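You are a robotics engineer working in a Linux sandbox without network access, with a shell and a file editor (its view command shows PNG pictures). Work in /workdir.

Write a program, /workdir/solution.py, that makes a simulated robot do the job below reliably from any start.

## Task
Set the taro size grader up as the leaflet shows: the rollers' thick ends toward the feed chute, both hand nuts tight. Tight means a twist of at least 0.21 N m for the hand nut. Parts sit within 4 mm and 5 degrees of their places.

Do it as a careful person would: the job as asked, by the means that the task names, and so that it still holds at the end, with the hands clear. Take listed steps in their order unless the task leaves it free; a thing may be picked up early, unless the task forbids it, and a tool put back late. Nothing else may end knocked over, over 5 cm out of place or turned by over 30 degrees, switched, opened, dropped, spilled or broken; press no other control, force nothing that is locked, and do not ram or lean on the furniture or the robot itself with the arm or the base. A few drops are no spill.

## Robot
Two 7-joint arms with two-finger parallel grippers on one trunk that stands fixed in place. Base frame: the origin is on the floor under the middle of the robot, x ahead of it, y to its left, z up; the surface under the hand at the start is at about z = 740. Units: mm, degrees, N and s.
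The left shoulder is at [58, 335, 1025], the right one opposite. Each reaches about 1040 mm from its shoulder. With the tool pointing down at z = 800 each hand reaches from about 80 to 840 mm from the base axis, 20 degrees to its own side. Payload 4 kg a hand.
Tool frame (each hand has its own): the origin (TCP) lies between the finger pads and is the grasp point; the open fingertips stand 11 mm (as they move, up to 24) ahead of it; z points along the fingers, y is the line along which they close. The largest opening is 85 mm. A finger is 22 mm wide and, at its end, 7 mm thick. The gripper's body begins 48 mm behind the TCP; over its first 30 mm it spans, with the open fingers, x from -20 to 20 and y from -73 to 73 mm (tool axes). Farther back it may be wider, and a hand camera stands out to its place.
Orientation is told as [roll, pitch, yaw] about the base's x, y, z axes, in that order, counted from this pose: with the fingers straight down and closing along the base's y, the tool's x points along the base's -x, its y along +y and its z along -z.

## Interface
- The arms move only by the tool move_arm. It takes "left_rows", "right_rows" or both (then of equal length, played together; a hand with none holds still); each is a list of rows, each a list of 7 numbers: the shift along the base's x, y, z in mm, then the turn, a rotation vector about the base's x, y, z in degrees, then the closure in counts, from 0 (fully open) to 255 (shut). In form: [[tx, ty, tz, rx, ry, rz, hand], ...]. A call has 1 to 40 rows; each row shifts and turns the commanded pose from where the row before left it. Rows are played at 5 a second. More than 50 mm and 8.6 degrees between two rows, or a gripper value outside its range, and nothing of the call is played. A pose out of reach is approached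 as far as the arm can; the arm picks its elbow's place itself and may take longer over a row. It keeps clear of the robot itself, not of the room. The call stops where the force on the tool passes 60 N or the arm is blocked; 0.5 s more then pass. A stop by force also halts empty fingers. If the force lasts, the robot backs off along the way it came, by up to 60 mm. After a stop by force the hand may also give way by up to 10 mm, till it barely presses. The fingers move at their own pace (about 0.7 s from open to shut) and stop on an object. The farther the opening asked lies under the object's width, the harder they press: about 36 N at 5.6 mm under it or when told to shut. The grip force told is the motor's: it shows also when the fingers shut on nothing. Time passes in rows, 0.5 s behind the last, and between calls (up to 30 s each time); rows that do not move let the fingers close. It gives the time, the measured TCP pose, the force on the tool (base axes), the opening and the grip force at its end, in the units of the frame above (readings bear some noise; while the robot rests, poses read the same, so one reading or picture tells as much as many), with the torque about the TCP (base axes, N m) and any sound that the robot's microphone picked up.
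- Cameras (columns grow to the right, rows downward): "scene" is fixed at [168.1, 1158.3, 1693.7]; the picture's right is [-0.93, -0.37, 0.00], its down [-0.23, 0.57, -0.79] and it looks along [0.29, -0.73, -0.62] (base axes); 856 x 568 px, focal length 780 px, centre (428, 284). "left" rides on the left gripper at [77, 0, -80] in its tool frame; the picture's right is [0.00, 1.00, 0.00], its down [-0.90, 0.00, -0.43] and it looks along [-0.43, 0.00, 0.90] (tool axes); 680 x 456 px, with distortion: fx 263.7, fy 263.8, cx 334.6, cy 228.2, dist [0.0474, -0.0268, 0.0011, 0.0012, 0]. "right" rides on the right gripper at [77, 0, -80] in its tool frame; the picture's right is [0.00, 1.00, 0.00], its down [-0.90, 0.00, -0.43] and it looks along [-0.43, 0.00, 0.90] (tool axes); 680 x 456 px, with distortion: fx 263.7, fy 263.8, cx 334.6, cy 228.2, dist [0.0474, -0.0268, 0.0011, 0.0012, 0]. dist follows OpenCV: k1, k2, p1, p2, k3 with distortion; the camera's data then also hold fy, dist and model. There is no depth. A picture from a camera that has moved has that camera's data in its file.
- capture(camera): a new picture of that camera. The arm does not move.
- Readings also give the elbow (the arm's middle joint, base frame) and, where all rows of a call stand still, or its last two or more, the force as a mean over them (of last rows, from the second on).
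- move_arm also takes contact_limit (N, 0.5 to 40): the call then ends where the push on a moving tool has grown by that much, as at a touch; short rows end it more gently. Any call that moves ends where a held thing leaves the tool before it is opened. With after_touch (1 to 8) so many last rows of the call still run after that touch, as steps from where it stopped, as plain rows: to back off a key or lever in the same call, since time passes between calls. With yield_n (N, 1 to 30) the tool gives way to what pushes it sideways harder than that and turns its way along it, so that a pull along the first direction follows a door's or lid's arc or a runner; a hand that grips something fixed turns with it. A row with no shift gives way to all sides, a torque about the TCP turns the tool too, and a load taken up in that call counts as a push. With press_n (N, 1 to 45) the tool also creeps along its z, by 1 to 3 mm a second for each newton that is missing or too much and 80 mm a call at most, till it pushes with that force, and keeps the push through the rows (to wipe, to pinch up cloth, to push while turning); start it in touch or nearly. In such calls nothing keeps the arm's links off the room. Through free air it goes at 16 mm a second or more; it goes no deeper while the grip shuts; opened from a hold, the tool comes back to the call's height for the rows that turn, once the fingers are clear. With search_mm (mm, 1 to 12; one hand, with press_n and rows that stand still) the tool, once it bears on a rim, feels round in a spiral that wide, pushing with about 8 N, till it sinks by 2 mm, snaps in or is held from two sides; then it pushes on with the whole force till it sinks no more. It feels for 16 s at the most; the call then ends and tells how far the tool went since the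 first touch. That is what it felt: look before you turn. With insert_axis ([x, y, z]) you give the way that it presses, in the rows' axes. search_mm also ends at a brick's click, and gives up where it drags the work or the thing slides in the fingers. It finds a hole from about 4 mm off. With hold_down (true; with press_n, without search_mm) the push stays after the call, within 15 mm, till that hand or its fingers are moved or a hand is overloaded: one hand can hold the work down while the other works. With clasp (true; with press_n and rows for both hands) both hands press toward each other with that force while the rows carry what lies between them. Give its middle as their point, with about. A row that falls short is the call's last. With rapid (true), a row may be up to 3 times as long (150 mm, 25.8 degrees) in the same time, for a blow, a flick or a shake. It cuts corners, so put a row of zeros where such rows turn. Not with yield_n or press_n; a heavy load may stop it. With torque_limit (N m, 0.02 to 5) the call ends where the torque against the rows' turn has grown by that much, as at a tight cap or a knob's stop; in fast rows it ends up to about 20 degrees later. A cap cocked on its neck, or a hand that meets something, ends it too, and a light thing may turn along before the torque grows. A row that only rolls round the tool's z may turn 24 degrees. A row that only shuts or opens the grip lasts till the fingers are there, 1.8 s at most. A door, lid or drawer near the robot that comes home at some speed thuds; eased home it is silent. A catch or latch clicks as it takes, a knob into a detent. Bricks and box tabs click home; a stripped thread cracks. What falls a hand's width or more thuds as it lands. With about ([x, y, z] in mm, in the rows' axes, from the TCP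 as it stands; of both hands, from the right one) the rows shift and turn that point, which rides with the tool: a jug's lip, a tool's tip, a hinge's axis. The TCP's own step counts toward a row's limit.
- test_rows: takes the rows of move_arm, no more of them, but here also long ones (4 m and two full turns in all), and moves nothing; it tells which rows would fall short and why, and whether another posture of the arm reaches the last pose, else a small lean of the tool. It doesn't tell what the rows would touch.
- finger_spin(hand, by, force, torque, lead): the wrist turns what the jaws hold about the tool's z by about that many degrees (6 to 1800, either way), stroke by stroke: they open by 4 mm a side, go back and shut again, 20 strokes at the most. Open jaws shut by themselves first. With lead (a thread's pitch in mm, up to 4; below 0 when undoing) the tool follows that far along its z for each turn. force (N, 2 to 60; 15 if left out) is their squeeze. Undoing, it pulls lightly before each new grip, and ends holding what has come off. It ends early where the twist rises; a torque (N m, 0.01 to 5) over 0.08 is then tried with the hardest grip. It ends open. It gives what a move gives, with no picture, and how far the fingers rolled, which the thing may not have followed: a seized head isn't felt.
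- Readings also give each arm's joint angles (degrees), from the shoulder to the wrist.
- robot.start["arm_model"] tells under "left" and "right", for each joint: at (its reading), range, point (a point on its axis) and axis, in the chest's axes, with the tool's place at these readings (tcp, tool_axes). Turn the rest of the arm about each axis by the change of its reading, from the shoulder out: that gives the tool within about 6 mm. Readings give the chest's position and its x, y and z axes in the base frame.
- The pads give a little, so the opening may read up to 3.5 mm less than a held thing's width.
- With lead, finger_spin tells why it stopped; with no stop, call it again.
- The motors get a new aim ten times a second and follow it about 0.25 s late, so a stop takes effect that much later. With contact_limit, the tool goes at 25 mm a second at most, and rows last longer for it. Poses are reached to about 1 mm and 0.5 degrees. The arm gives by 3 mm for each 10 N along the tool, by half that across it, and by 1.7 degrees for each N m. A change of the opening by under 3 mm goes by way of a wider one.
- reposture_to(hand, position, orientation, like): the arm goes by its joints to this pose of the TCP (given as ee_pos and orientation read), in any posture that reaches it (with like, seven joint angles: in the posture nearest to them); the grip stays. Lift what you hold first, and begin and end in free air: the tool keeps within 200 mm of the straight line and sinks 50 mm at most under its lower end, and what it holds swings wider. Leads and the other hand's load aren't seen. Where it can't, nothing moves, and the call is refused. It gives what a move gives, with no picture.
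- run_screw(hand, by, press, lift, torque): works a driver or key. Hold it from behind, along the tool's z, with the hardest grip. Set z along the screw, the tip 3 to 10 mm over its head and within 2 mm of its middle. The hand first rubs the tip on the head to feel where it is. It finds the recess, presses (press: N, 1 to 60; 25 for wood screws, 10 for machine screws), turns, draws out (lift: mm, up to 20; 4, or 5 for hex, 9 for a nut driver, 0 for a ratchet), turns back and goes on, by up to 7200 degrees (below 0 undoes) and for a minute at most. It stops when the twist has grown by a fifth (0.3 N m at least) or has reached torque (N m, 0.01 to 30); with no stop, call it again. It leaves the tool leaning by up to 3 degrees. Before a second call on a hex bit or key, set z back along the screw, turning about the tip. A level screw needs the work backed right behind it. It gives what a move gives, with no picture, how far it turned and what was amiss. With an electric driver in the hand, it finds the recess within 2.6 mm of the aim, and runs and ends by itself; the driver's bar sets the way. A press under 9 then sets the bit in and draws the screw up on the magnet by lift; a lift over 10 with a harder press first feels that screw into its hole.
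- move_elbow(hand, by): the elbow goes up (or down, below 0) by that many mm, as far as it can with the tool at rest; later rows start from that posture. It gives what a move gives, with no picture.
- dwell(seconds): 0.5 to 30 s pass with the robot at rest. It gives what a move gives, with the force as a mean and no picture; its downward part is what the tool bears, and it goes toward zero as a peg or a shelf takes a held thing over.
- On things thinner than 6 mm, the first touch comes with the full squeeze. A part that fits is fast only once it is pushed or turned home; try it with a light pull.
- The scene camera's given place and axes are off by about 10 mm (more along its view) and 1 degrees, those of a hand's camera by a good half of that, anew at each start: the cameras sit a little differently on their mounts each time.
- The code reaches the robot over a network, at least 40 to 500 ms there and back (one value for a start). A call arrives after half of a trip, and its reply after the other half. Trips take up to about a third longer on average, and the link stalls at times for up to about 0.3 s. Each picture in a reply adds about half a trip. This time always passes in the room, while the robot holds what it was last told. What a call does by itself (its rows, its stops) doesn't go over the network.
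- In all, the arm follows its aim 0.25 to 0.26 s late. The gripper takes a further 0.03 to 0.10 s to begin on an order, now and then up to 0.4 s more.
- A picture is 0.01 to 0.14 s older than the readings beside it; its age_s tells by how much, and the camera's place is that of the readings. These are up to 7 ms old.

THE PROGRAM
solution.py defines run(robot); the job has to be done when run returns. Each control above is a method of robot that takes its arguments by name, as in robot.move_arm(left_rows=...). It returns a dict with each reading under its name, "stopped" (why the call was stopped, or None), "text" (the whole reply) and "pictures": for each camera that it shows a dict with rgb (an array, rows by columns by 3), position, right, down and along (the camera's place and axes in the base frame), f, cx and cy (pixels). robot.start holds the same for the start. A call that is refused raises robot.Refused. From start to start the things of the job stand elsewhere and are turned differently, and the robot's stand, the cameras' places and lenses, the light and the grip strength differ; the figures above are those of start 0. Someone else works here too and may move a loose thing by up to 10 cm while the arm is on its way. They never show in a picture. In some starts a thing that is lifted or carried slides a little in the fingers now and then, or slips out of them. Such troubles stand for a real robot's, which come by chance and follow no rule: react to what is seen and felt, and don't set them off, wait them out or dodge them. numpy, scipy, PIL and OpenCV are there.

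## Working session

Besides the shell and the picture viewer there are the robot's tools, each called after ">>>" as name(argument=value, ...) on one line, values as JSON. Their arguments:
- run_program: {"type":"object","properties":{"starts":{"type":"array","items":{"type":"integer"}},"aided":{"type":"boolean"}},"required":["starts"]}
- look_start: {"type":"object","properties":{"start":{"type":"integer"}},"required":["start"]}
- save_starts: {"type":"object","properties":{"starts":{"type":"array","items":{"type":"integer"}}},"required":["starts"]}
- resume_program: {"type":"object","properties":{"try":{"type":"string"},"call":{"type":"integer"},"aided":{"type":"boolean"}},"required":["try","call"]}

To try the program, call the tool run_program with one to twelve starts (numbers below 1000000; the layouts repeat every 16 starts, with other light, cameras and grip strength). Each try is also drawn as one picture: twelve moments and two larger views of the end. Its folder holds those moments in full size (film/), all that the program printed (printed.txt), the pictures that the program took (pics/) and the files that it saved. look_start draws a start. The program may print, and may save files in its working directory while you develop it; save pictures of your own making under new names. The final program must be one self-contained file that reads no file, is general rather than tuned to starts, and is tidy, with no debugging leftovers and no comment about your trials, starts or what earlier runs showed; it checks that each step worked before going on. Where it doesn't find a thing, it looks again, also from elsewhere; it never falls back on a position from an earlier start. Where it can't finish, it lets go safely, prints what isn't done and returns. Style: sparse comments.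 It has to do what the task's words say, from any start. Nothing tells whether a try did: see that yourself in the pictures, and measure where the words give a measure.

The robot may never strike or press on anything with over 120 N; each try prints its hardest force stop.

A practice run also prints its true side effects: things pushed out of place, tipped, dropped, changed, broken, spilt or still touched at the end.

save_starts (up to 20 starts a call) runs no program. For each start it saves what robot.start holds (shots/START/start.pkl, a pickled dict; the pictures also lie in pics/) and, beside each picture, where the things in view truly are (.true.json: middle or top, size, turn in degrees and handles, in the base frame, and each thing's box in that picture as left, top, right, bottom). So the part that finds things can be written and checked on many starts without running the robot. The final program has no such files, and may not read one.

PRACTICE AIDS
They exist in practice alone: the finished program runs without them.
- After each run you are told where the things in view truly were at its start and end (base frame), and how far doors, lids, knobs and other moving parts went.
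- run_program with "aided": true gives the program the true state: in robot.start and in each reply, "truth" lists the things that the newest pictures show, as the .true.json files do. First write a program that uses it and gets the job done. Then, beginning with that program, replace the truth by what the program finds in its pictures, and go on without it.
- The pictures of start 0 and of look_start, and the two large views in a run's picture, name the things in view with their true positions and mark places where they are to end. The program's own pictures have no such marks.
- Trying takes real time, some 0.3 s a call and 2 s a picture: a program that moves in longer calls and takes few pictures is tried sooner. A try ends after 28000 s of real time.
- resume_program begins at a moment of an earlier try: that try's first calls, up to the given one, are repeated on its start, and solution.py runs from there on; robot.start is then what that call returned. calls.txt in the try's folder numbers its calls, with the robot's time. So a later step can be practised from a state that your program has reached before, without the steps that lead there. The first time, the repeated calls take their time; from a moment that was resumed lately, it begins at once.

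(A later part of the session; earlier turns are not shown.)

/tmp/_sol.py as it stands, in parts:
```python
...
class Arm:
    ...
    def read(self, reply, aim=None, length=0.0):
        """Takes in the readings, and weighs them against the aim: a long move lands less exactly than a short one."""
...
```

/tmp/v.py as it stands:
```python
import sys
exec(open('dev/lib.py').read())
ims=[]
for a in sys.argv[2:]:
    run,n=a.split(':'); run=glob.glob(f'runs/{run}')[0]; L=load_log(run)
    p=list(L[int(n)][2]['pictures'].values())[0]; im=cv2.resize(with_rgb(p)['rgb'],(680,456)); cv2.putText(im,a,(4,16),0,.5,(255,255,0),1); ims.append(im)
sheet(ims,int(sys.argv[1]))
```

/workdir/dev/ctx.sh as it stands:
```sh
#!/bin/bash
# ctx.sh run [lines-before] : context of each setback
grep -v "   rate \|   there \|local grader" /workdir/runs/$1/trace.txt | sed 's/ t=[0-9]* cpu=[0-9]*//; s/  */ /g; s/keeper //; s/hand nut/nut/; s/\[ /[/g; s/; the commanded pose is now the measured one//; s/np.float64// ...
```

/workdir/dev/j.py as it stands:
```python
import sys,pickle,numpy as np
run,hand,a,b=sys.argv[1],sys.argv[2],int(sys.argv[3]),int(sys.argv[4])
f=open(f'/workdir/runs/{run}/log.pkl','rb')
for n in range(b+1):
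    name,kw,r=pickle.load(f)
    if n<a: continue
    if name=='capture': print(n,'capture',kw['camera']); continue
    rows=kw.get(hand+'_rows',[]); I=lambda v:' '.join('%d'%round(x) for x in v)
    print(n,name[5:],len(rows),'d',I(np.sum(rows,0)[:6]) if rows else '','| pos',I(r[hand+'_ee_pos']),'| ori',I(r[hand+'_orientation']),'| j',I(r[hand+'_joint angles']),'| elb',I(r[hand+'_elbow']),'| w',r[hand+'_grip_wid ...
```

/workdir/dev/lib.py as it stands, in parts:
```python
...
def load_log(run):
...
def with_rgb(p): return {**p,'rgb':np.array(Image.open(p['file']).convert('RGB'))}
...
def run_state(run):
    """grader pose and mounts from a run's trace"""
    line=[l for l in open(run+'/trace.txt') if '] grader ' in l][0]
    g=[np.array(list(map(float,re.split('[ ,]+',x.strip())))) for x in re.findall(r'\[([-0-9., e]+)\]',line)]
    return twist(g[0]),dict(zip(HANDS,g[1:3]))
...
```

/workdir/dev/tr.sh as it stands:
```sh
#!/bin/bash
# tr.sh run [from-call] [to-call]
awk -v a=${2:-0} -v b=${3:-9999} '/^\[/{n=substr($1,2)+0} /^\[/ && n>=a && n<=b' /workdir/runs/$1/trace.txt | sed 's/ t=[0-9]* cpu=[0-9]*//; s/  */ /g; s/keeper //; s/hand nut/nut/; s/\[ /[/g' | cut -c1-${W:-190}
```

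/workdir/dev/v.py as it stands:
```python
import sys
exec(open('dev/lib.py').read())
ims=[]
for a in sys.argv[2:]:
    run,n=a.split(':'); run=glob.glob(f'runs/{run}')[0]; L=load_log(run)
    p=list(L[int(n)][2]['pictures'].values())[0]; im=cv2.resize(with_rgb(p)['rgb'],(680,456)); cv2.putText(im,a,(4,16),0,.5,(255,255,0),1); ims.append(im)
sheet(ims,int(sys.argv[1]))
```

```bash
cd /workdir && python3 dev/j.py 016_start35 right 128 141; echo; W=200 dev/ctx.sh 016_start35 5 4
```

```text
128 arm 10 d 0 0 0 0 0 0 | pos 637 67 803 | ori 0 7 -90 | j 26 66 -20 43 13 69 52 | elb 408 -169 1199 | w 2.8 
129 arm 6 d 0 0 0 0 0 0 | pos 638 67 803 | ori 0 7 -90 | j 26 66 -20 43 13 69 52 | elb 408 -169 1199 | w 2.8 
130 arm 3 d 0 0 0 0 0 0 | pos 637 67 801 | ori 0 7 -90 | j 26 66 -20 43 13 68 52 | elb 409 -166 1196 | w 10.0 
131 arm 1 d 0 -1 11 0 0 0 | pos 638 66 813 | ori 0 7 -90 | j 26 65 -20 42 13 70 52 | elb 407 -175 1202 | w 10.0 
132 arm 5 d -1 -5 34 0 0 0 | pos 636 61 847 | ori 0 7 -90 | j 25 63 -20 42 12 73 53 | elb 399 -174 1221 | w 10.0 
133 capture right
134 arm 7 d 14 -3 7 4 7 -43 | pos 650 58 853 | ori -8 8 -134 | j 24 62 -15 42 3 71 15 | elb 401 -183 1224 | w 84.8 
135 arm 7 d 16 -3 8 5 12 -49 | pos 667 54 862 | ori -16 -1 176 | j 23 62 -8 41 -8 71 -28 | elb 403 -189 1223 | w 84.8 
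136 arm 7 d 16 -3 8 5 16 -48 | pos 682 51 869 | ori -13 -17 128 | j 22 62 -2 41 -20 70 -72 | elb 405 -193 1225 | w 84.8 
137 arm 8 d 11 -2 6 3 14 -33 | pos 695 49 875 | ori 0 -25 90 | j 22 63 2 39 -27 71 -104 | elb 411 -197 1216 | w 84.8 
138 capture right
139 arm 21 d -135 -326 -33 5 -1 -24 | pos 617 -146 902 | ori 0 -40 66 | j -4 38 -6 97 -54 41 -74 | elb 312 -351 1358 | w 21.8 stopped in row 16 (right hand): the arm was blocked (hand on something outside); the comma
140 capture scene
141 arm 1 d -3 -6 8 0 0 0 | pos 615 -150 909 | ori 0 -39 66 | j -4 36 -5 97 -53 42 -75 | elb 307 -348 1365 | w 21.8 

[129] yielded [0.67 0.56 -0.09] [-0.05 -0.08 -0.12] [-0.4 0.4 2.5] [-0.01, -0.01, 0.0]
[130] opened 10.0 [-0.8 -0.3 0.4]
[138] VERIFY yellow cup 0.75 1.3
[138] PLAN green cup right seat (571,-252,794 y65 l27,-12) -> (636,146,800 y90 l29,0) 22
[139] * move_arm {} stops so far: 1 | stopped in row 16 (right hand): the arm was blocked (hand on something outside)
[139] SETBACK stopped in row 16 (right hand): the arm was blocked (hand on something outside)
--
[252] * move_arm {} stops so far: 1
[252] lifted 18.1 [0. 0.3 -0.6] [0.01, 0.01, -0.05]
[253] * move_arm {} stops so far: 1
[254] fast bar [-0.01 -0.66 0. -0.01 -0. -0.16] m 0.48 w 0.37 n 114
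[254] slid bar [-3.88 -0.83 3.47 -0.01 -5.54 -0.33] m 0.52 w 0.09 n 113
[254] SETBACK it is not in the fingers as it was
```

```bash
cd /workdir && python3 dev/j.py 016_start40 right 355 388; grep -h "limits\|grader \[" runs/016_start40/trace.txt | head -3
```

```text
355 capture left
356 arm 0 d  | pos 290 -399 1062 | ori 0 15 -180 | j -2 -21 14 121 1 65 15 | elb -90 -327 1416 | w 0.0 
357 capture left
358 arm 0 d  | pos 290 -399 1062 | ori 0 15 -180 | j -2 -21 14 121 1 65 15 | elb -94 -330 1413 | w 0.0 
359 elbow 0 d  | pos 290 -399 1062 | ori 0 15 -180 | j -2 -21 14 121 1 65 15 | elb -94 -330 1413 | w 0.0 
360 arm 25 d 43 375 -144 -10 11 87 | pos 330 -25 918 | ori 2 3 -92 | j 30 22 -24 108 11 49 28 | elb 197 -259 1416 | w 34.1 
361 arm 17 d 25 219 -84 3 4 51 | pos 358 193 834 | ori 0 8 -42 | j 40 55 -34 69 23 62 66 | elb 325 -113 1269 | w 34.1 
362 elbow 0 d  | pos 358 192 834 | ori 0 8 -42 | j 55 50 -2 70 -7 60 85 | elb 248 -71 1296 | w 34.1 
363 capture right
364 arm 9 d -4 3 -33 0 0 0 | pos 353 197 800 | ori 0 8 -42 | j 56 53 -3 71 -7 56 85 | elb 252 -60 1279 | w 34.1 
365 arm 13 d -3 3 -32 0 0 0 | pos 350 201 769 | ori 0 8 -42 | j 56 56 -3 71 -6 52 84 | elb 260 -44 1263 | w 34.1 
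366 arm 3 d 0 0 0 0 0 0 | pos 350 200 768 | ori 0 8 -42 | j 56 55 -3 72 -6 52 84 | elb 258 -48 1266 | w 34.1 
367 arm 3 d 0 0 0 0 0 0 | pos 350 200 768 | ori 0 7 -42 | j 56 55 -3 72 -6 51 84 | elb 258 -49 1264 | w 18.1 
368 arm 1 d 0 0 12 0 0 0 | pos 350 200 780 | ori 0 7 -42 | j 57 54 -2 72 -7 53 85 | elb 251 -50 1271 | w 18.1 
369 arm 7 d 0 0 58 0 0 0 | pos 350 201 838 | ori 0 8 -42 | j 56 50 -2 69 -7 60 84 | elb 244 -64 1297 | w 18.1 
370 arm 9 d 144 -149 1 -5 -2 -58 | pos 494 51 839 | ori 0 3 -100 | j 48 46 15 77 -15 57 51 | elb 268 -106 1314 | w 18.1 
371 arm 11 d 162 -168 100 1 -4 -65 | pos 559 -16 894 | ori 1 3 -126 | j 44 44 23 72 -18 64 35 | elb 278 -133 1328 | w 0.0 stopped in row 7 (right hand): the held thing left the tool; the commanded pose is now the
372 capture scene
373 arm 3 d 0 0 0 0 0 0 | pos 558 -15 892 | ori 1 3 -126 | j 44 44 23 72 -18 64 35 | elb 275 -131 1326 | w 0.0 
374 arm 1 d 0 0 10 0 0 0 | pos 558 -15 902 | ori 1 3 -126 | j 44 43 23 72 -18 65 34 | elb 276 -134 1330 | w 0.0 
375 arm 7 d 1 0 52 0 0 0 | pos 559 -16 955 | ori 1 3 -126 | j 43 41 23 66 -16 73 33 | elb 267 -143 1342 | w 0.0 
376 arm 8 d -31 -52 19 6 -3 6 | pos 528 -67 973 | ori 0 10 -120 | j 40 29 22 84 -19 62 47 | elb 224 -204 1390 | w 84.9 
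377 capture right
378 arm 14 d -2 110 -1 -39 -1 56 | pos 527 43 972 | ori 0 -25 -60 | j 56 50 16 49 12 89 74 | elb 243 -60 1297 | w 84.9 
379 capture right
380 arm 7 d -84 -156 31 17 -14 -38 | pos 445 -114 1001 | ori 16 -10 -104 | j 63 20 28 95 11 64 36 | elb 134 -201 1416 | w 84.9 
381 arm 14 d -153 -286 58 33 -11 -73 | pos 304 -378 1053 | ori 4 14 -174 | j 47 -27 34 122 22 68 -14 | elb -66 -470 1401 | w 84.9 stopped in row 12 (right hand): the arm was blocked (upper arm on something outside); the 
382 capture scene
383 arm 5 d -14 -22 8 4 -1 -6 | pos 290 -399 1061 | ori 0 15 -180 | j 43 -31 35 122 21 70 -15 | elb -94 -485 1389 | w 84.9 
384 elbow 0 d  | pos 290 -400 1061 | ori 0 15 -180 | j 14 -24 23 122 8 66 6 | elb -98 -379 1412 | w 84.9 
385 elbow 0 d  | pos 290 -400 1061 | ori 0 15 -180 | j -1 -21 15 121 2 65 15 | elb -94 -333 1416 | w 84.9 
386 elbow 0 d  | pos 290 -400 1061 | ori 0 15 -180 | j -1 -21 15 121 2 65 15 | elb -94 -333 1416 | w 84.9 
387 arm 0 d  | pos 290 -400 1061 | ori 0 15 -180 | j -1 -21 15 121 2 65 15 | elb -91 -335 1415 | w 84.9 
388 arm 0 d  | pos 290 -400 1061 | ori 0 15 -180 | j -1 -21 15 121 2 65 15 | elb -91 -335 1415 | w 84.9 
[54 t=89 cpu=12] grader [694.64  24.96 740.    -0.    -0.     0.02] [array([-0.98, -0.33, -1.6 , -0.49, -0.07,  0.14, -0.  ]), array([-0.72,  2.44,  3.25, -0.01,  0.09,  0.31,  0.  ])] [(array([695.22,  24.59, 740.  ,  -0.  ,  -0.  ,   0.05]), np.float64(0.8233716475095786)), (array([694.06,  25.33, 740.  ,  -0.  ,  -0.  ,  -0.01]), np.float64(0.8236782190741209))]
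[72 t=181 cpu=96]    local grader [-0.89  0.39 -0.08] prior [-0.65  0.37 -0.  ] 0.8056265984654731 391
[97 t=240 cpu=103]    local grader [-0.54  0.08 -0.09] prior [-0.61  0.37 -0.  ] 0.7987012987012987 154
```

```bash
cd /workdir && cat > dev/elb.py <<'EOF'
import sys,pickle,numpy as np,glob
exec(open('dev/lib.py').read())
for run in sorted(glob.glob('runs/016_*')):
    L=load_log(run); E=np.array([r['right_elbow'] for n,k,r in L if 'right_elbow' in r and n!='capture']); F=np.array([r['left_elbow'] for n,k,r in L if 'left_elbow' in r and n!='capture'])
    print(run,np.sort(E[:,1])[:8].round(), np.sort(-F[:,1])[:3].round(), sum(n=='move_elbow' for n,k,r in L),len(L))
S=pickle.load(open('/tmp/scenes.pkl','rb'))
for k,(G,Lf,lim,poses) in S.items(): print(k,G[:2,3],(lim+G[:2,3]).ravel())
EOF
OMP_NUM_THREADS=1 python3 dev/elb.py
```

```text
runs/016_start32 [-392. -387. -378. -364. -362. -362. -361. -357.] [-546. -542. -539.] 25 422
runs/016_start35 [-463. -443. -441. -431. -425. -424. -424. -423.] [-443. -408. -398.] 26 458
runs/016_start36 [-383. -382. -380. -380. -379. -379. -379. -378.] [-464. -441. -437.] 16 417
runs/016_start37 [-384. -364. -364. -364. -354. -351. -351. -351.] [-439. -439. -438.] 29 551
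runs/016_start39 [-446. -446. -432. -432. -425. -422. -419. -414.] [-408. -407. -406.] 27 447
runs/016_start40 [-485. -470. -430. -419. -407. -399. -394. -385.] [-410. -398. -394.] 37 510
runs/016_start42 [-404. -404. -403. -403. -402. -400. -399. -399.] [-413. -382. -361.] 16 373
runs/016_start46 [-433. -428. -427. -424. -421. -415. -394. -378.] [-447. -444. -444.] 23 443
runs/016_start47 [-520. -508. -508. -508. -508. -506. -505. -501.] [-398. -382. -382.] 31 479
runs/007_start10 [693.42 -74.77] [ 198.42 -635.77 1035.42  564.23]
runs/007_start14 [693.9   24.89] [ 198.9  -533.11 1035.9   663.89]
runs/007_start15 [693.91 -74.92] [ 198.91 -632.92 1032.91  564.08]
runs/007_start17 [693.92  25.84] [ 198.92 -535.16 1035.92  664.84]
runs/007_start2 [694.56  25.41] [ 199.56 -535.59 1033.56  664.41]
runs/007_start3 [693.48  24.99] [ 198.48 -533.01 1029.48  663.99]
runs/007_start5 [694.5   26.28] [ 199.5  -531.72 1039.5   668.28]
runs/007_start7 [693.65 -75.17] [ 198.65 -633.17 1032.65  566.83]
```

```bash
cd /workdir && cat > dev/elb.py <<'EOF'
import sys,pickle,numpy as np,glob
exec(open('dev/lib.py').read())
I=lambda v:' '.join('%d'%round(x) for x in v)
for run in sorted(glob.glob('runs/'+sys.argv[1]+'_*')):
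    L=load_log(run); prev=None; was=False
    g=run_state(run)[0][1,3]
    for k,(n,kw,r) in enumerate(L):
        if n=='capture' or 'right_elbow' not in r: continue
        bad=r['right_elbow'][1]-g<-425
        if bad and not was:
            print(run[-2:],k,n,len(kw.get('right_rows',[])),'from',I(prev['right_ee_pos']),'o',I(prev['right_orientation']),'j',I(prev['right_joint angles'][:3]),'e',I(prev['right_elbow']),'-> ',I(r['right_ee_pos']),'o',I(r['right_orientation']),'j',I(r['right_joint angles'][:3]),'e',I(r['right_elbow']))
        was=bad; prev=r
EOF
OMP_NUM_THREADS=1 python3 dev/elb.py 016
```

```text
35 111 move_arm 7 from 462 -306 848 o -7 8 -148 j -13 28 -11 e 249 -382 1396 ->  407 -371 842 o 0 7 -119 j -27 24 -18 e 208 -413 1410
35 144 move_arm 6 from 599 -188 913 o -25 -29 110 j -12 35 -12 e 292 -384 1371 ->  587 -217 887 o -35 -4 150 j -20 37 -21 e 294 -425 1361
35 146 move_arm 6 from 587 -217 887 o -35 -4 150 j -15 36 -13 e 295 -399 1364 ->  573 -245 868 o -27 19 -172 j -24 38 -23 e 294 -441 1352
35 154 move_arm 13 from 564 -265 823 o 0 30 -116 j -14 40 -6 e 319 -400 1347 ->  571 -251 795 o 0 30 -116 j -14 44 -8 e 339 -404 1331
40 160 move_arm 9 from 314 -285 1004 o 0 13 -180 j 30 -14 13 e -26 -385 1434 ->  290 -400 1062 o 0 15 -180 j 27 -26 29 e -102 -419 1403
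40 229 move_arm 31 from 628 199 1005 o -3 22 -151 j 46 56 11 e 304 -81 1260 ->  311 -363 1059 o 0 15 -178 j 34 -24 28 e -72 -430 1410
40 351 move_arm 28 from 362 -31 954 o 5 0 -89 j 47 19 0 e 157 -237 1423 ->  289 -399 1062 o 0 15 -180 j 24 -26 27 e -101 -407 1405
40 381 move_arm 14 from 445 -114 1001 o 16 -10 -104 j 63 20 28 e 134 -201 1416 ->  304 -378 1053 o 4 14 -174 j 47 -27 34 e -66 -470 1401
46 106 move_arm 6 from 457 -335 846 o -6 7 -161 j -18 27 -13 e 240 -394 1400 ->  410 -394 842 o 0 8 -140 j -30 24 -18 e 201 -421 1410
47 91 move_arm 9 from 650 -486 857 o 0 2 -130 j -23 51 -16 e 358 -464 1291 ->  639 -561 842 o 0 0 -86 j -32 56 -25 e 351 -520 1265
```

```bash
cd /workdir && python3 - <<'EOF'
exec(open('dev/lib.py').read())
L=load_log('runs/016_start40'); p=L[382][2]['pictures']['scene']; im=with_rgb(p)['rgb']
im=cv2.resize(im,None,fx=1.4,fy=1.4); cv2.imwrite('/tmp/a.png',im[...,::-1])
EOF
```

```text
(no output)
```

View /tmp/a.png

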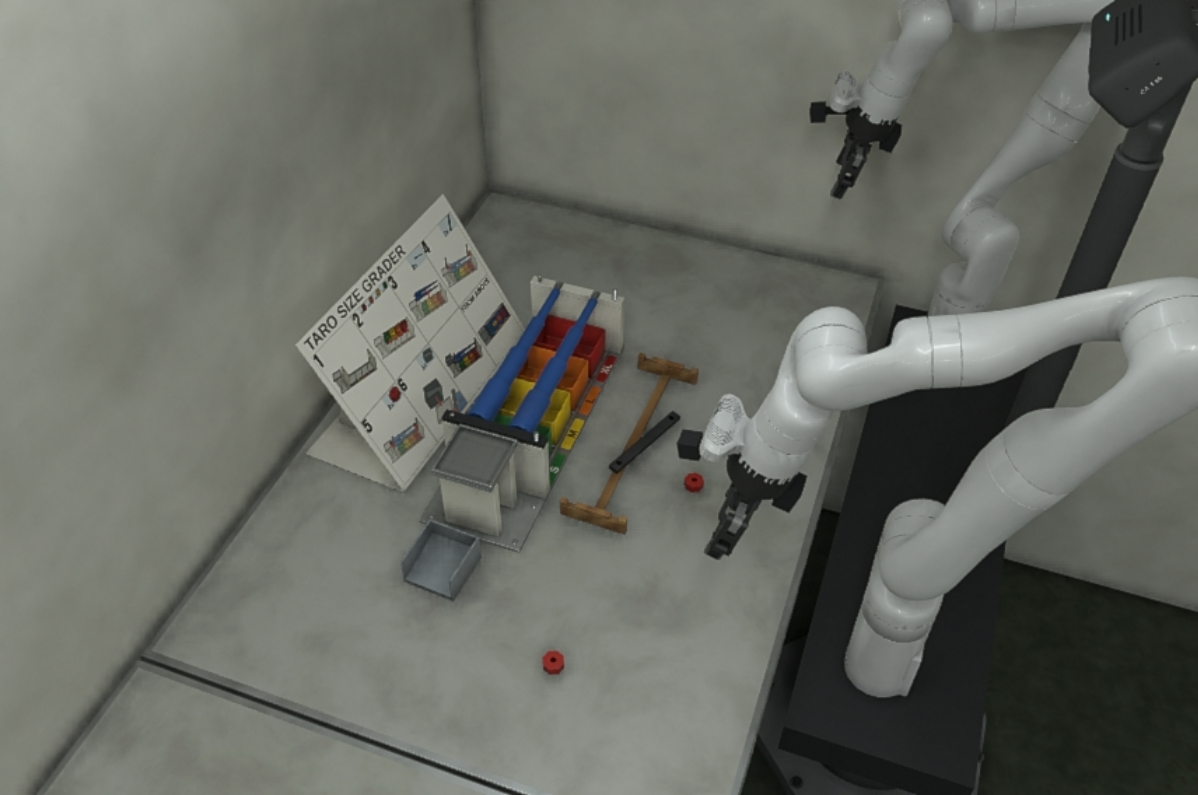

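```bash
cd /workdir && W=170 dev/tr.sh 016_start40 411 470 | grep -v "hardest\|   there" | head -70
```

```text
[411] SETBACK stopped in row 3 (left hand): it sank and bears again, or is held from two sides; the commanded pose is now the measured one
[416] fast bar [0.01 -0.05 0. -0. 0.01 -0.02] m 0.75 w 0.87 n 135
[417] SETBACK stopped in row 10 (left hand): the held thing left the tool; the commanded pose is now the measured one
[429] rate bar 6 [641.22 -203.1 740. -0. -0. 0.51] m 0.61 w 0.09 c 0.71 n 381 delta [0.49 2.96 -0. 0. -0. 0.49]
[429] rate bar 6 [641.22 -203.14 740. -0. -0. 0.47] m 0.61 w 0.09 c 0.70 n 381 delta [18.49 2.92 -0. 0. -0. 0.45]
[429] rate bar 6 [641.22 -203.23 740. -0. -0. 0.38] m 0.61 w 0.09 c 0.71 n 381 delta [-17.51 2.83 -0. 0. -0. 0.36]
[429] rate bar 4 [641.2 -202.73 740. -0. -0. 0.95] m 0.62 w 0.13 c 0.70 n 381 delta [0.48 3.33 -0. 0. -0. 0.93]
[429] rate bar 4 [641.2 -202.4 740. -0. -0. 1.37] m 0.63 w 0.23 c 0.70 n 381 delta [-3.01 0.85 -0. 0. -0. 0.99]
[429] rate bar 4 [641.19 -202.42 740. -0. -0. 1.34] m 0.63 w 0.23 c 0.69 n 381 delta [2.98 0.78 -0. 0. -0. 0.96]
[429] rate bar 4 [641.2 -202.4 740. -0. -0. 1.37] m 0.63 w 0.23 c 0.70 n 381 delta [-0.03 -2.18 -0. 0. -0. 0.99]
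[429] rate bar 4 [641.2 -202.71 740. -0. -0. 0.98] m 0.62 w 0.13 c 0.70 n 381 delta [0.01 3.52 -0. 0. -0. 0.6 ]
[429] PLAN bar right seat (571,-204,765 y-178 l0,0) -> (624,-154,891 y-179 l0,0) 34
[433] rate bar 6 [641.75 -202.48 740. -0. -0. 1.21] m 0.61 w 0.31 c 0.17 n 153 delta [0.54 -0.09 -0. -0. -0. -0.15]
[433] rate bar 6 [622.34 -202.9 740. -0. -0. 1.22] m 0.41 w 0.22 c 0.16 n 173 delta [-0.87 -0.04 -0. -0. -0. -0.14]
[433] rate bar 6 [641.75 -202.48 740. -0. -0. 1.21] m 0.61 w 0.31 c 0.17 n 153 delta [-17.46 -0.09 -0. -0. -0. -0.15]
[433] rate bar 4 [641.75 -202.44 740. -0. -0. 1.25] m 0.57 w 0.19 c 0.18 n 153 delta [0.54 -0.05 -0. -0. -0. -0.11]
[433] rate bar 4 [641.75 -202.44 740. -0. -0. 1.25] m 0.57 w 0.19 c 0.18 n 153 delta [-3. 0.1 -0. 0. -0. 0.04]
[433] rate bar 4 [641.75 -202.46 740. -0. -0. 1.24] m 0.58 w 0.22 c 0.17 n 153 delta [3. -0.04 -0. 0. -0. 0.02]
[433] rate bar 4 [641.75 -202.45 740. -0. -0. 1.24] m 0.58 w 0.22 c 0.17 n 153 delta [-0.06 -2.97 -0. 0. -0. 0.03]
[433] rate bar 4 [641.75 -202.46 740. -0. -0. 1.23] m 0.58 w 0.22 c 0.17 n 153 delta [0.06 3.02 -0. 0. -0. 0.02]
[433] SETBACK things are not where they were
[439] rate bar 6 [641.63 -202.91 740. -0. -0. 1.4 ] m 0.75 w 0.67 c 0.54 n 535 delta [0.9 3.15 -0. 0. -0. 1.38]
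[439] rate bar 6 [641.63 -202.91 740. -0. -0. 1.4 ] m 0.75 w 0.67 c 0.54 n 535 delta [18.9 3.15 -0. 0. -0. 1.38]
[439] rate bar 6 [641.63 -202.91 740. -0. -0. 1.4 ] m 0.75 w 0.68 c 0.54 n 535 delta [-17.1 3.15 -0. 0. -0. 1.38]
[439] rate bar 4 [641.63 -202.9 740. -0. -0. 1.4 ] m 0.75 w 0.68 c 0.54 n 535 delta [0.9 3.15 -0. 0. -0. 1.38]
[439] rate bar 4 [641.63 -202.91 740. -0. -0. 1.4 ] m 0.75 w 0.68 c 0.54 n 535 delta [-3. 0.07 -0. 0. -0. -0. ]
[439] rate bar 4 [641.63 -202.9 740. -0. -0. 1.4 ] m 0.75 w 0.68 c 0.54 n 535 delta [3. -0.07 -0. 0. -0. -0. ]
[439] rate bar 4 [641.63 -202.91 740. -0. -0. 1.4 ] m 0.75 w 0.68 c 0.54 n 535 delta [-0.07 -3. -0. 0. -0. -0. ]
[439] rate bar 4 [641.63 -202.91 740. -0. -0. 1.4 ] m 0.75 w 0.68 c 0.54 n 535 delta [0.08 3. -0. 0. -0. -0. ]
[439] PLAN bar right seat (571,-204,765 y-178 l0,0) -> (624,-154,891 y-179 l0,0) 34
[442] rate bar 6 [641.78 -202.6 740. -0. -0. 1.24] m 0.56 w 0.12 c 0.18 n 153 delta [0.16 0.3 -0. -0. -0. -0.16]
[442] rate bar 6 [641.78 -202.61 740. -0. -0. 1.23] m 0.55 w 0.12 c 0.18 n 153 delta [18.16 0.3 -0. -0. -0. -0.17]
[442] rate bar 6 [641.79 -202.59 740. -0. -0. 1.25] m 0.54 w 0.11 c 0.18 n 153 delta [-17.83 0.32 -0. -0. -0. -0.15]
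[442] SETBACK things are not where they were
[448] rate bar 6 [641.64 -202.88 740. -0. -0. 1.4 ] m 0.73 w 0.63 c 0.53 n 535 delta [0.92 3.18 -0. 0. -0. 1.38]
[448] rate bar 6 [641.64 -202.88 740. -0. -0. 1.4 ] m 0.73 w 0.63 c 0.53 n 535 delta [18.92 3.18 -0. 0. -0. 1.38]
[448] rate bar 6 [641.65 -202.88 740. -0. -0. 1.4 ] m 0.73 w 0.63 c 0.53 n 535 delta [-17.08 3.18 -0. 0. -0. 1.37]
[448] rate bar 4 [641.64 -202.87 740. -0. -0. 1.4 ] m 0.73 w 0.63 c 0.53 n 535 delta [0.92 3.18 -0. 0. -0. 1.37]
[448] rate bar 4 [641.64 -202.88 740. -0. -0. 1.4 ] m 0.73 w 0.63 c 0.53 n 535 delta [-3. 0.07 -0. 0. -0. -0. ]
[448] rate bar 4 [641.64 -202.88 740. -0. -0. 1.4 ] m 0.73 w 0.63 c 0.53 n 535 delta [3. -0.07 -0. 0. -0. -0. ]
[448] rate bar 4 [641.64 -202.88 740. -0. -0. 1.4 ] m 0.73 w 0.63 c 0.53 n 535 delta [-0.07 -3. -0. 0. -0. -0. ]
[448] rate bar 4 [641.64 -202.88 740. -0. -0. 1.4 ] m 0.73 w 0.64 c 0.53 n 535 delta [0.07 3. -0. 0. -0. -0. ]
[448] PLAN bar right seat (571,-204,765 y-178 l0,0) -> (624,-154,891 y-179 l0,0) 34
[451] rate bar 6 [641.7 -202.78 740. -0. -0. 1.13] m 0.52 w 0.10 c 0.18 n 154 delta [0.06 0.1 0. -0. -0. -0.26]
[451] rate bar 6 [641.7 -202.83 740. -0. -0. 1.08] m 0.52 w 0.10 c 0.17 n 154 delta [18.06 0.05 -0. -0. -0. -0.31]
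[451] rate bar 6 [641.7 -202.77 740. -0. -0. 1.14] m 0.54 w 0.13 c 0.17 n 153 delta [-17.94 0.1 0. -0. -0. -0.25]
[451] there nut 0.82 948
[451] SETBACK things are not where they were
[457] rate bar 6 [641.48 -202.67 740. -0. -0. 1.43] m 0.74 w 0.64 c 0.53 n 535 delta [0.76 3.39 0. 0. -0. 1.4 ]
[457] rate bar 6 [641.48 -202.67 740. -0. -0. 1.42] m 0.74 w 0.64 c 0.53 n 535 delta [18.75 3.39 0. 0. -0. 1.4 ]
[457] rate bar 6 [641.48 -202.66 740. -0. -0. 1.43] m 0.74 w 0.64 c 0.53 n 535 delta [-17.24 3.39 0. 0. -0. 1.4 ]
[457] rate bar 4 [641.48 -202.67 740. -0. -0. 1.43] m 0.74 w 0.64 c 0.53 n 535 delta [0.76 3.39 0. 0. -0. 1.4 ]
[457] rate bar 4 [641.48 -202.67 740. -0. -0. 1.42] m 0.74 w 0.64 c 0.53 n 535 delta [-3. 0.07 0. 0. -0. -0. ]
[457] rate bar 4 [641.48 -202.66 740. -0. -0. 1.43] m 0.74 w 0.64 c 0.53 n 535 delta [3. -0.07 0. 0. -0. 0. ]
[457] rate bar 4 [641.48 -202.66 740. -0. -0. 1.42] m 0.74 w 0.64 c 0.53 n 535 delta [-0.07 -3. 0. 0. -0. -0. ]
[457] rate bar 4 [641.48 -202.66 740. -0. -0. 1.43] m 0.74 w 0.64 c 0.53 n 535 delta [0.08 3. 0. 0. -0. 0. ]
[457] PLAN bar right seat (571,-204,765 y-178 l0,0) -> (624,-154,891 y-179 l0,0) 34
[460] rate bar 6 [641.49 -202.41 740. -0. -0. 1.33] m 0.55 w 0.10 c 0.18 n 154 delta [0.02 0.26 -0. -0. -0. -0.1 ]
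[460] rate bar 6 [641.49 -202.41 740. -0. -0. 1.33] m 0.55 w 0.10 c 0.18 n 154 delta [18.01 0.25 -0. -0. -0. -0.1 ]
[460] rate bar 6 [641.5 -202.4 740. -0. -0. 1.33] m 0.54 w 0.10 c 0.17 n 154 delta [-17.98 0.26 -0. -0. -0. -0.09]
[460] there nut 0.81 908
[460] SETBACK things are not where they were
[467] rate bar 6 [641.63 -202.86 740. -0. -0. 1.38] m 0.74 w 0.66 c 0.53 n 535 delta [0.9 3.19 -0. 0. -0. 1.35]
[467] rate bar 6 [641.63 -202.86 740. -0. -0. 1.38] m 0.74 w 0.66 c 0.53 n 535 delta [18.9 3.19 -0. 0. -0. 1.36]
[467] rate bar 6 [641.63 -202.87 740. -0. -0. 1.38] m 0.74 w 0.66 c 0.53 n 535 delta [-17.1 3.19 -0. 0. -0. 1.35]
[467] rate bar 4 [641.63 -202.86 740. -0. -0. 1.38] m 0.74 w 0.66 c 0.53 n 535 delta [0.9 3.19 -0. 0. -0. 1.35]
[467] rate bar 4 [641.63 -202.86 740. -0. -0. 1.38] m 0.74 w 0.66 c 0.53 n 535 delta [-3. 0.07 -0. -0. -0. -0. ]
[467] rate bar 4 [641.63 -202.86 740. -0. -0. 1.38] m 0.74 w 0.66 c 0.53 n 535 delta [3. -0.07 -0. -0. -0. -0. ]
[467] rate bar 4 [641.63 -202.86 740. -0. -0. 1.38] m 0.74 w 0.66 c 0.53 n 535 delta [-0.07 -3. -0. -0. -0. -0. ]
[467] rate bar 4 [641.63 -202.86 740. -0. -0. 1.38] m 0.74 w 0.66 c 0.53 n 535 delta [0.07 3. -0. -0. -0. -0. ]
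```

```bash
cd /workdir && W=170 dev/ctx.sh 016_start42 6 5; grep -v "hardest" runs/016_start42/trace.txt | tail -8 | cut -c1-200
```

```text
[229] VERIFY roller 0.86 1.5
[239] PLAN bar left seat (441,329,765 y-177 l0,0) -> (624,104,891 y-179 l0,0) 34
[246] at grasp [-0.15 0.08 -0.72 -0.1 0. -0.16]
[247] closed 18.2 [0.4 0. 0.2] [-0.15 0.08 -0.72 -0.1 0. -0.16]
[249] lifted 18.2 [0.8 -0.1 -0.4] [-0.01, 0.01, -0.02]
[250] * move_arm {} stopped in row 9 (left hand): the held thing left the tool
[250] SETBACK stopped in row 9 (left hand): the held thing left the tool
[258] PLAN bar left seat (750,386,767 y-95 l14,-1) -> (758,104,892 y-179 l0,-14) 34
[264] at grasp [0.57 -0.16 0.44 0.2 -0.1 -0.36]
[268] closed 17.9 [0.2 -0.3 -0.7] [-0.01 0.52 -0.23 0.24 0.3 0.22]
[270] lifted 0.3 [0. -0.3 0.4] [0.01, -0.04, 0.0]
[271] * move_arm {} stopped in row 1 (left hand): the held thing left the tool
[271] SETBACK stopped in row 1 (left hand): the held thing left the tool
--
[287] lifted 18.0 [-0.9 0. -0.7] [0.0, -0.02, -0.01]
[292] fast bar [0.22 0.15 0.2 0.02 -0. 0. ] m 0.99 w 0.99 n 82
[301] over [1.06 -0.07 -0.61] [-0.27 0.2 -0.19] [-0.1 -0.7 1.1]
[303] down [0.76 -0.17 -0.21] [-0.17 0.1 -0.19] [0.6 -0.6 2.6] [-0.01, 0.02, -0.01]
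[304] opened 24.7 [0.5 -0.2 0.7]
[309] VERIFY bar 0.73 1.0
[309] SETBACK no grasp reaches it
[314] SETBACK no grasp reaches it
[319] SETBACK no grasp reaches it
[354 t=910 cpu=241]   rate keeper bar 6 [791.05 341.86 740.    -0.     0.    87.88] m 0.89 w 0.64 c 0.89 n 549 delta [17.64 -0.95  0.   -0.   -0.    0.22]
[354 t=910 cpu=243] SETBACK no grasp reaches it
[359 t=922 cpu=245]   rate keeper bar 6 [791.   342.17 740.    -0.     0.    87.87] m 0.92 w 0.86 c 0.89 n 549 delta [-0.06 -0.89 -0.   -0.    0.    0.21]
[359 t=922 cpu=248] SETBACK no grasp reaches it
[364 t=934 cpu=250]   rate keeper bar 6 [791.1  342.1  740.    -0.     0.    87.88] m 0.92 w 0.86 c 0.88 n 549 delta [-0.12 -0.99 -0.   -0.    0.    0.22]
[364 t=934 cpu=252] SETBACK no grasp reaches it
[369 t=946 cpu=255]   rate keeper bar 6 [791.11 341.93 740.    -0.     0.    87.89] m 0.92 w 0.84 c 0.88 n 549 delta [-0.29 -1.01  0.   -0.   -0.    0.22]
[369 t=946 cpu=257] SETBACK no grasp reaches it
```

```bash
cd /workdir && OMP_NUM_THREADS=1 python3 dev/v.py 2 016_start40:433 016_start40:429 016_start42:359 016_start42:358 2>&1 | tail -3; python3 dev/j.py 016_start42 left 355 360
```

```text
    p=list(L[int(n)][2]['pictures'].values())[0]; im=cv2.resize(with_rgb(p)['rgb'],(680,456)); cv2.putText(im,a,(4,16),0,.5,(255,255,0),1); ims.append(im)
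      ~~~~~~~~~~~~~~~~~~~~~~~~~~~~~~~~~~~~~~~^^^
IndexError: list index out of range
355 capture scene
356 arm 5 d -1 -1 0 0 0 0 | pos 756 284 970 | ori 0 -25 60 | j 17 53 11 42 15 78 106 | elb 384 233 1274 | w 85.0 
357 capture left
358 arm 17 d -19 88 2 -43 -9 85 | pos 737 370 974 | ori 0 10 150 | j -1 50 15 44 -18 80 42 | elb 385 343 1297 | w 85.0 
359 capture left
360 capture scene
```

View /tmp/a.png

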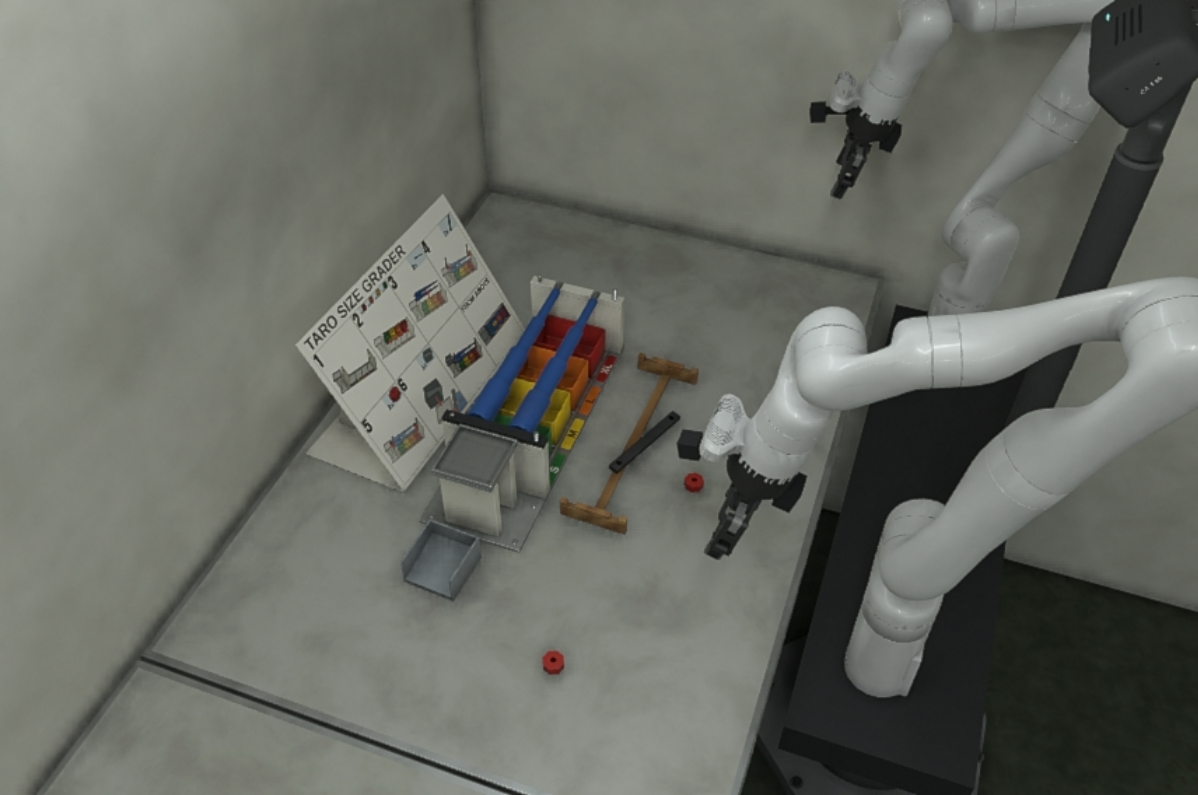

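```bash
cd /workdir && OMP_NUM_THREADS=1 python3 dev/v.py 2 016_start40:433 016_start40:429 016_start42:359 016_start42:357 2>&1 | tail -3
```

```text
(no output)
```

View /tmp/a.png

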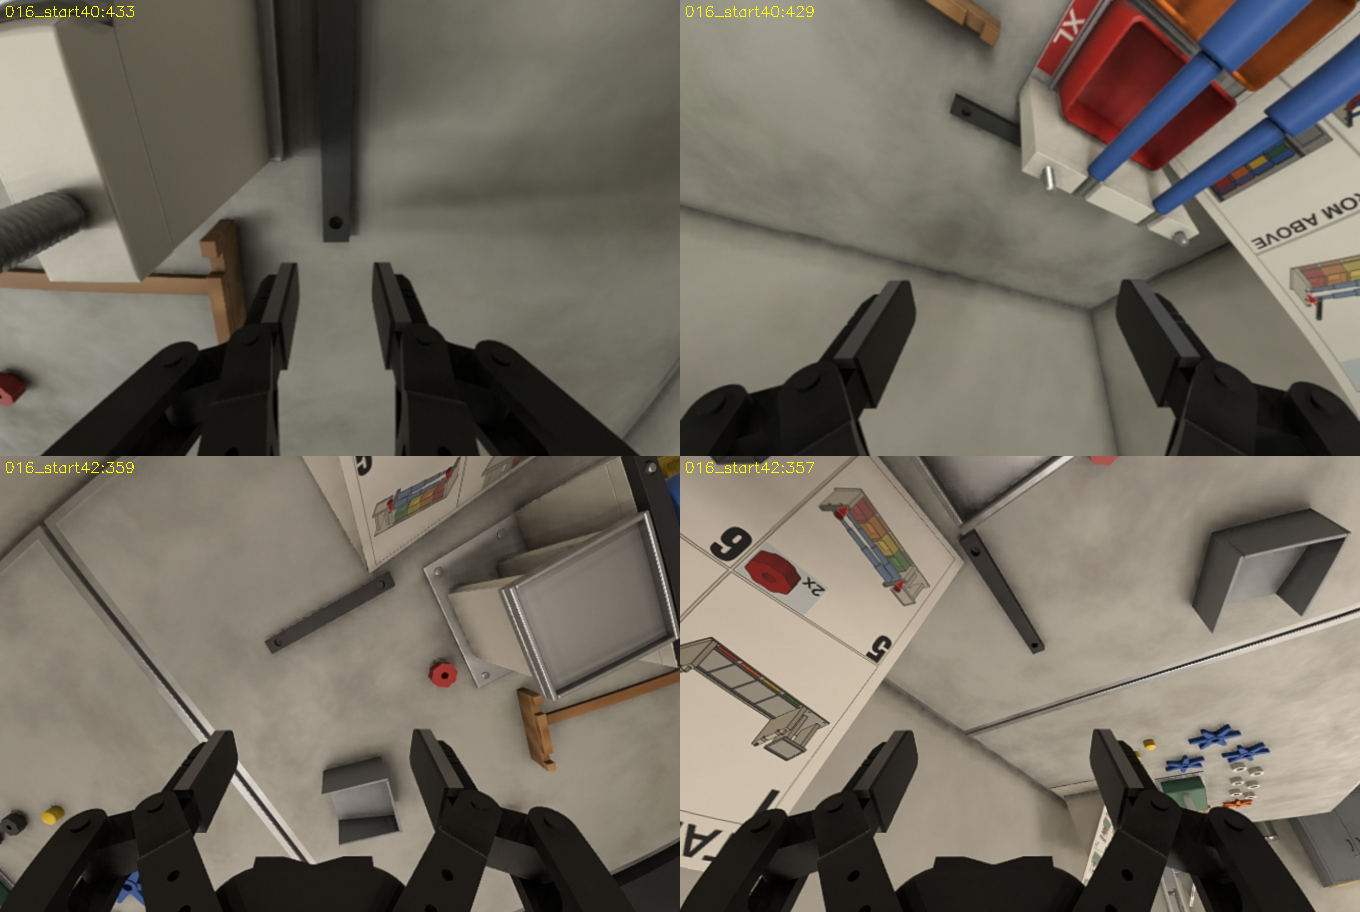

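```bash
cd /workdir && for s in 32 35 36 37 39 40 42 46 47; do echo "== $s"; grep -h "  slid\|  fast\|left the tool\|  down \| down " runs/016_start$s/trace.txt | grep -v SETBACK | sed 's/ t=[0-9]* cpu=[0-9]*//; s/  */ /g; s/keeper //; s/hand nut/nut/; s/\[ /[/g; s/hardest.*stopped//' | awk '/ slid /{print prev; print; getline; print} /left the tool/{print substr($0,1,70)} {prev=$0}' | cut -c1-100; done 2>&1 | head -90
```

```text
== 32
[66] fast red cup [-0.13 0.06 0.15 -0.11 -0.05 0.24] m 0.59 w 0.34 n 202
[66] slid red cup [-0.38 0.25 0.64 -0.12 0.52 0.74] m 0.61 w 0.42 n 200
[70] down [-0.72 -0.06 0.42] [-0.06 0.19 -0.02] [-0.2 -0.2 2.8] [-0.05, 0.0, 0.0]
[242] fast bar [-0.11 -0.75 -0.05 -0.03 0.08 -0.33] m 0.57 w 0.35 n 105
[242] slid bar [-1.59 -0.84 -0.41 -0.09 -0.44 -0.47] m 0.57 w 0.12 n 107
[253] down [0.28 -0.17 -0.51] [-0.04 0.02 -0.04] [-0.6 0.5 2.5] [-0.03, 0.0, -0.06]
== 35
[254] fast bar [-0.01 -0.66 0. -0.01 -0. -0.16] m 0.48 w 0.37 n 114
[254] slid bar [-3.88 -0.83 3.47 -0.01 -5.54 -0.33] m 0.52 w 0.09 n 113
[259] fast bar [-0.01 -0.67 0.01 -0.02 -0. -0.16] m 0.51 w 0.38 n 114
[259] fast bar [-0.01 -0.67 0.01 -0.02 -0. -0.16] m 0.51 w 0.38 n 114
[259] slid bar [-0.66 -0.72 0.13 -0.06 -0.65 -0.16] m 0.53 w 0.10 n 114
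[261] fast bar [-0.01 0.02 -0.13 0. 0.06 0.15] m 0.96 w 0.97 n 115
== 36
[150] fast green cup [-0.39 0.98 0. 0.03 0.18 0.52] m 0.74 w 0.52 n 183
[150] slid green cup [-0.42 -24. 7.74 -31.18 0.19 0.07] m 0.78 w 0.38 n 86
[157] down [0.13 -0.41 -0.56] [-0.13 -0.03 -0.08] [0.3 -0.7 2.6] [0.07, 0.06, -0.02]
[249] fast bar [0.02 -0.08 -0.09 -0.01 0.02 -0.01] m 0.60 w 0.57 n 107
[249] slid bar [-0.12 -0.09 -0.95 -0.04 0.55 -0.03] m 0.58 w 0.46 n 107
[255] down [0.46 -0.17 0. ] [0.09 0.08 0.04] [0.7 -0.6 2.7] [0.02, 0.02, 0.0]
== 37
[68] fast red cup [0.17 -0.02 -0.01 0.02 -0.13 0.06] m 0.56 w 0.33 n 193
[68] slid red cup [0.66 -0.27 -5.52 -0.2 -1.26 0.42] m 0.93 w 0.82 n 199
[70] fast red cup [0.02 -0.05 -0.04 -0.01 0. 0.04] m 0.91 w 0.88 n 198
[149] fast green cup [-0.19 -0.18 0.05 -0.02 -0.1 0.16] m 0.51 w 0.47 n 189
[149] slid green cup [-0.03 -0.17 0.33 -0.02 -0.73 -0.28] m 0.70 w 0.37 n 189
[171] fast green cup [0.09 -0.61 0.02 -0.01 0. -0.47] m 0.74 w 0.59 n 224
[196] * move_arm {} stopped in row 1 (left hand): the held thing left 
[285] fast bar [0.12 -0.65 -0.1 -0.01 -0.03 -0.21] m 0.50 w 0.35 n 113
[285] slid bar [-3.13 -0.73 2.72 -0.04 -5.01 -0.26] m 0.52 w 0.08 n 115
[290] fast bar [0.12 -0.62 -0.09 -0.01 -0.03 -0.19] m 0.52 w 0.38 n 113
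[290] fast bar [0.12 -0.62 -0.09 -0.01 -0.03 -0.19] m 0.52 w 0.38 n 113
[290] slid bar [0.78 -0.67 -2.13 -0.09 1.54 -0.14] m 0.53 w 0.10 n 115
[292] fast bar [0.07 0.19 -0.63 0.03 0.27 0.16] m 0.97 w 0.97 n 114
[309] fast bar [-0.11 -0.6 0.04 -0.02 0.04 -0.16] m 0.64 w 0.58 n 115
[309] slid bar [-4.8 -0.69 3.77 -0.03 -5.94 -0.25] m 0.65 w 0.09 n 115
[320] down [-0.32 -0.56 -0.23] [-0.22 -0.04 -0.02] [-0.5 -0.6 2.9] [0.01, 0.01, 0.01]
[339] fast bar [0.07 -0.15 -0.05 0.03 0.15 -0.25] m 0.60 w 0.48 n 131
[339] slid bar [3.98 1.01 -4.58 0.25 1.46 0.19] m 0.99 w 0.84 n 151
[341] fast bar [0.02 0.05 -0.05 -0.01 0.04 -0.08] m 1.00 w 1.00 n 155
[389] fast bar [0.05 0.06 -0.13 -0.01 0.02 0.08] m 0.60 w 0.51 n 103
[389] slid bar [-0.43 -0.03 -2.24 0.01 1.21 -0.04] m 0.61 w 0.13 n 105
[396] down [0.05 0.07 1.02] [0.2 0.08 0.07] [-0.3 -0.9 2.6] [-0.03, -0.03, -0.04]
== 39
[132] fast green cup [-0.07 -0.32 -0.2 0.02 0.16 -0.26] m 0.62 w 0.63 n 191
[132] slid green cup [-0.14 -0.05 -0.06 -0.01 0.43 -0.79] m 0.73 w 0.52 n 189
[136] down [-0.16 0.04 0.72] [-0.11 0.01 0.13] [-0.1 -0.5 3.3] [0.12, 0.02, 0.01]
[231] fast bar [-0.12 -0.43 0.06 -0.01 0.03 -0.14] m 0.51 w 0.39 n 109
[231] slid bar [-3.11 -0.67 3.4 0.01 -4.56 -0.44] m 0.52 w 0.10 n 107
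[242] down [-0.34 -0.02 -0.28] [0.19 -0.03 -0.08] [1.7 0. 2.5] [-0.01, 0.05, -0.01]
[266] fast bar [-0.06 0.4 -0.04 0. 0.04 0.2 ] m 0.53 w 0.50 n 107
[266] slid bar [-0.86 0.43 -0.58 0.04 -0.16 0.21] m 0.56 w 0.24 n 108
[277] down [0.02 0.05 -0.19] [-0.09 -0.05 0.21] [1.1 -0.1 2.4] [0.02, -0.01, -0.01]
== 40
[120] fast yellow cup [-0.31 0.47 -0.13 -0.01 0.11 0.31] m 0.44 w 0.35 n 225
[120] slid yellow cup [-0.87 2.15 -1.79 1.72 0.48 -0.17] m 0.61 w 0.27 n 228
[125] down [0.32 -0.13 10.81] [-0.01 -0.28 -0.19] [-0.6 -0.6 1.8] [0.12, -0.14, -0.01]
[130] fast yellow cup [-0.32 0.13 -0.22 0.21 0.17 -0.07] m 0.62 w 0.37 n 228
[130] slid yellow cup [-0.29 -0.02 -3.32 0.84 0.26 0.11] m 0.61 w 0.26 n 227
[133] down [-0.14 0.19 10.42] [-0.14 0.33 -0.1 ] [0. -0.8 2.2] [0.09, 0.08, -0.02]
[138] fast yellow cup [-0.18 0.11 -0.13 0.12 0.11 -0.05] m 0.63 w 0.37 n 229
[138] slid yellow cup [-0.18 -0.12 -3.47 0.7 0.3 0.19] m 0.61 w 0.21 n 228
[140] down [0.11 -0.51 11.12] [-0.14 0.16 -0.04] [1.1 1.1 0.1] [0.03, 0.03, -0.03]
[148] fast yellow cup [-0.13 0.09 -0.21 0.13 0.16 -0.05] m 0.62 w 0.32 n 229
[148] slid yellow cup [0.22 -1.28 -9.59 -0.7 0.12 0.41] m 0.96 w 0.87 n 233
[152] fast yellow cup [-0.01 -0.07 0.02 0.07 0. -0.02] m 0.93 w 0.84 n 233
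[312] fast bar [-0.13 -0.17 0.02 -0. 0.08 -0.1 ] m 0.58 w 0.34 n 104
[312] slid bar [-2.18 -0.23 0.64 0.01 -1.44 -0.21] m 0.59 w 0.12 n 105
[323] down [-0.52 -0.02 -0.42] [-0.12 -0.28 -0.15] [-1.2 -0.4 2.7] [-0.02, 0.02, -0.01]
[345] * move_arm {} stopped in row 7 (right hand): the held thing left
[371] * move_arm {} stopped in row 7 (right hand): the held thing left
[417] * move_arm {}  in row 10 (left hand): the held thing left the to
== 42
[149] fast green cup [-0.25 -0.01 -0.39 0.04 0.29 -0.05] m 0.61 w 0.52 n 216
[149] slid green cup [-0.09 0.35 -2.35 -0.01 0.39 -0.49] m 0.71 w 0.43 n 221
[153] down [0.18 -0.06 1.19] [0.09 0.25 0.11] [-0.1 0. 2.5] [-0.07, 0.01, 0.01]
[250] * move_arm {} stopped in row 9 (left hand): the held thing left 
[271] * move_arm {} stopped in row 1 (left hand): the held thing left 
== 46
[148] fast green cup [-0.11 0.59 0.25 0.1 -0.1 0.19] m 0.67 w 0.59 n 144
[148] slid green cup [-0.24 1.6 -0.76 0.19 0.14 -0.06] m 0.81 w 0.43 n 150
[154] down [0.49 0.52 -1.01] [0.11 -0.19 0.16] [-0.1 0.7 2.8] [0.03, 0.03, -0.01]
[266] fast bar [-0.01 -0.16 0.02 -0.01 -0.02 0.09] m 0.51 w 0.38 n 115
[266] slid bar [-2.99 -0.38 2.13 -0.02 -3.76 -0.11] m 0.52 w 0.11 n 115
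[277] down [0. -0.05 -0.41] [-0.01 0.02 -0.07] [0.8 0.3 3.1] [-0.03, 0.02, 0.02]
== 47
[161] fast green cup [-0.12 0.26 0.37 0. -0.21 0.04] m 0.64 w 0.56 n 180
[161] slid green cup [-0.24 0.51 0.49 -0.01 -0.03 -0.45] m 0.67 w 0.37 n 178
[166] down [0.42 0.04 -0.06] [0.02 0.1 -0.35] [-0.2 -0.7 1.4] [0.13, -0.02, -0.01]
```

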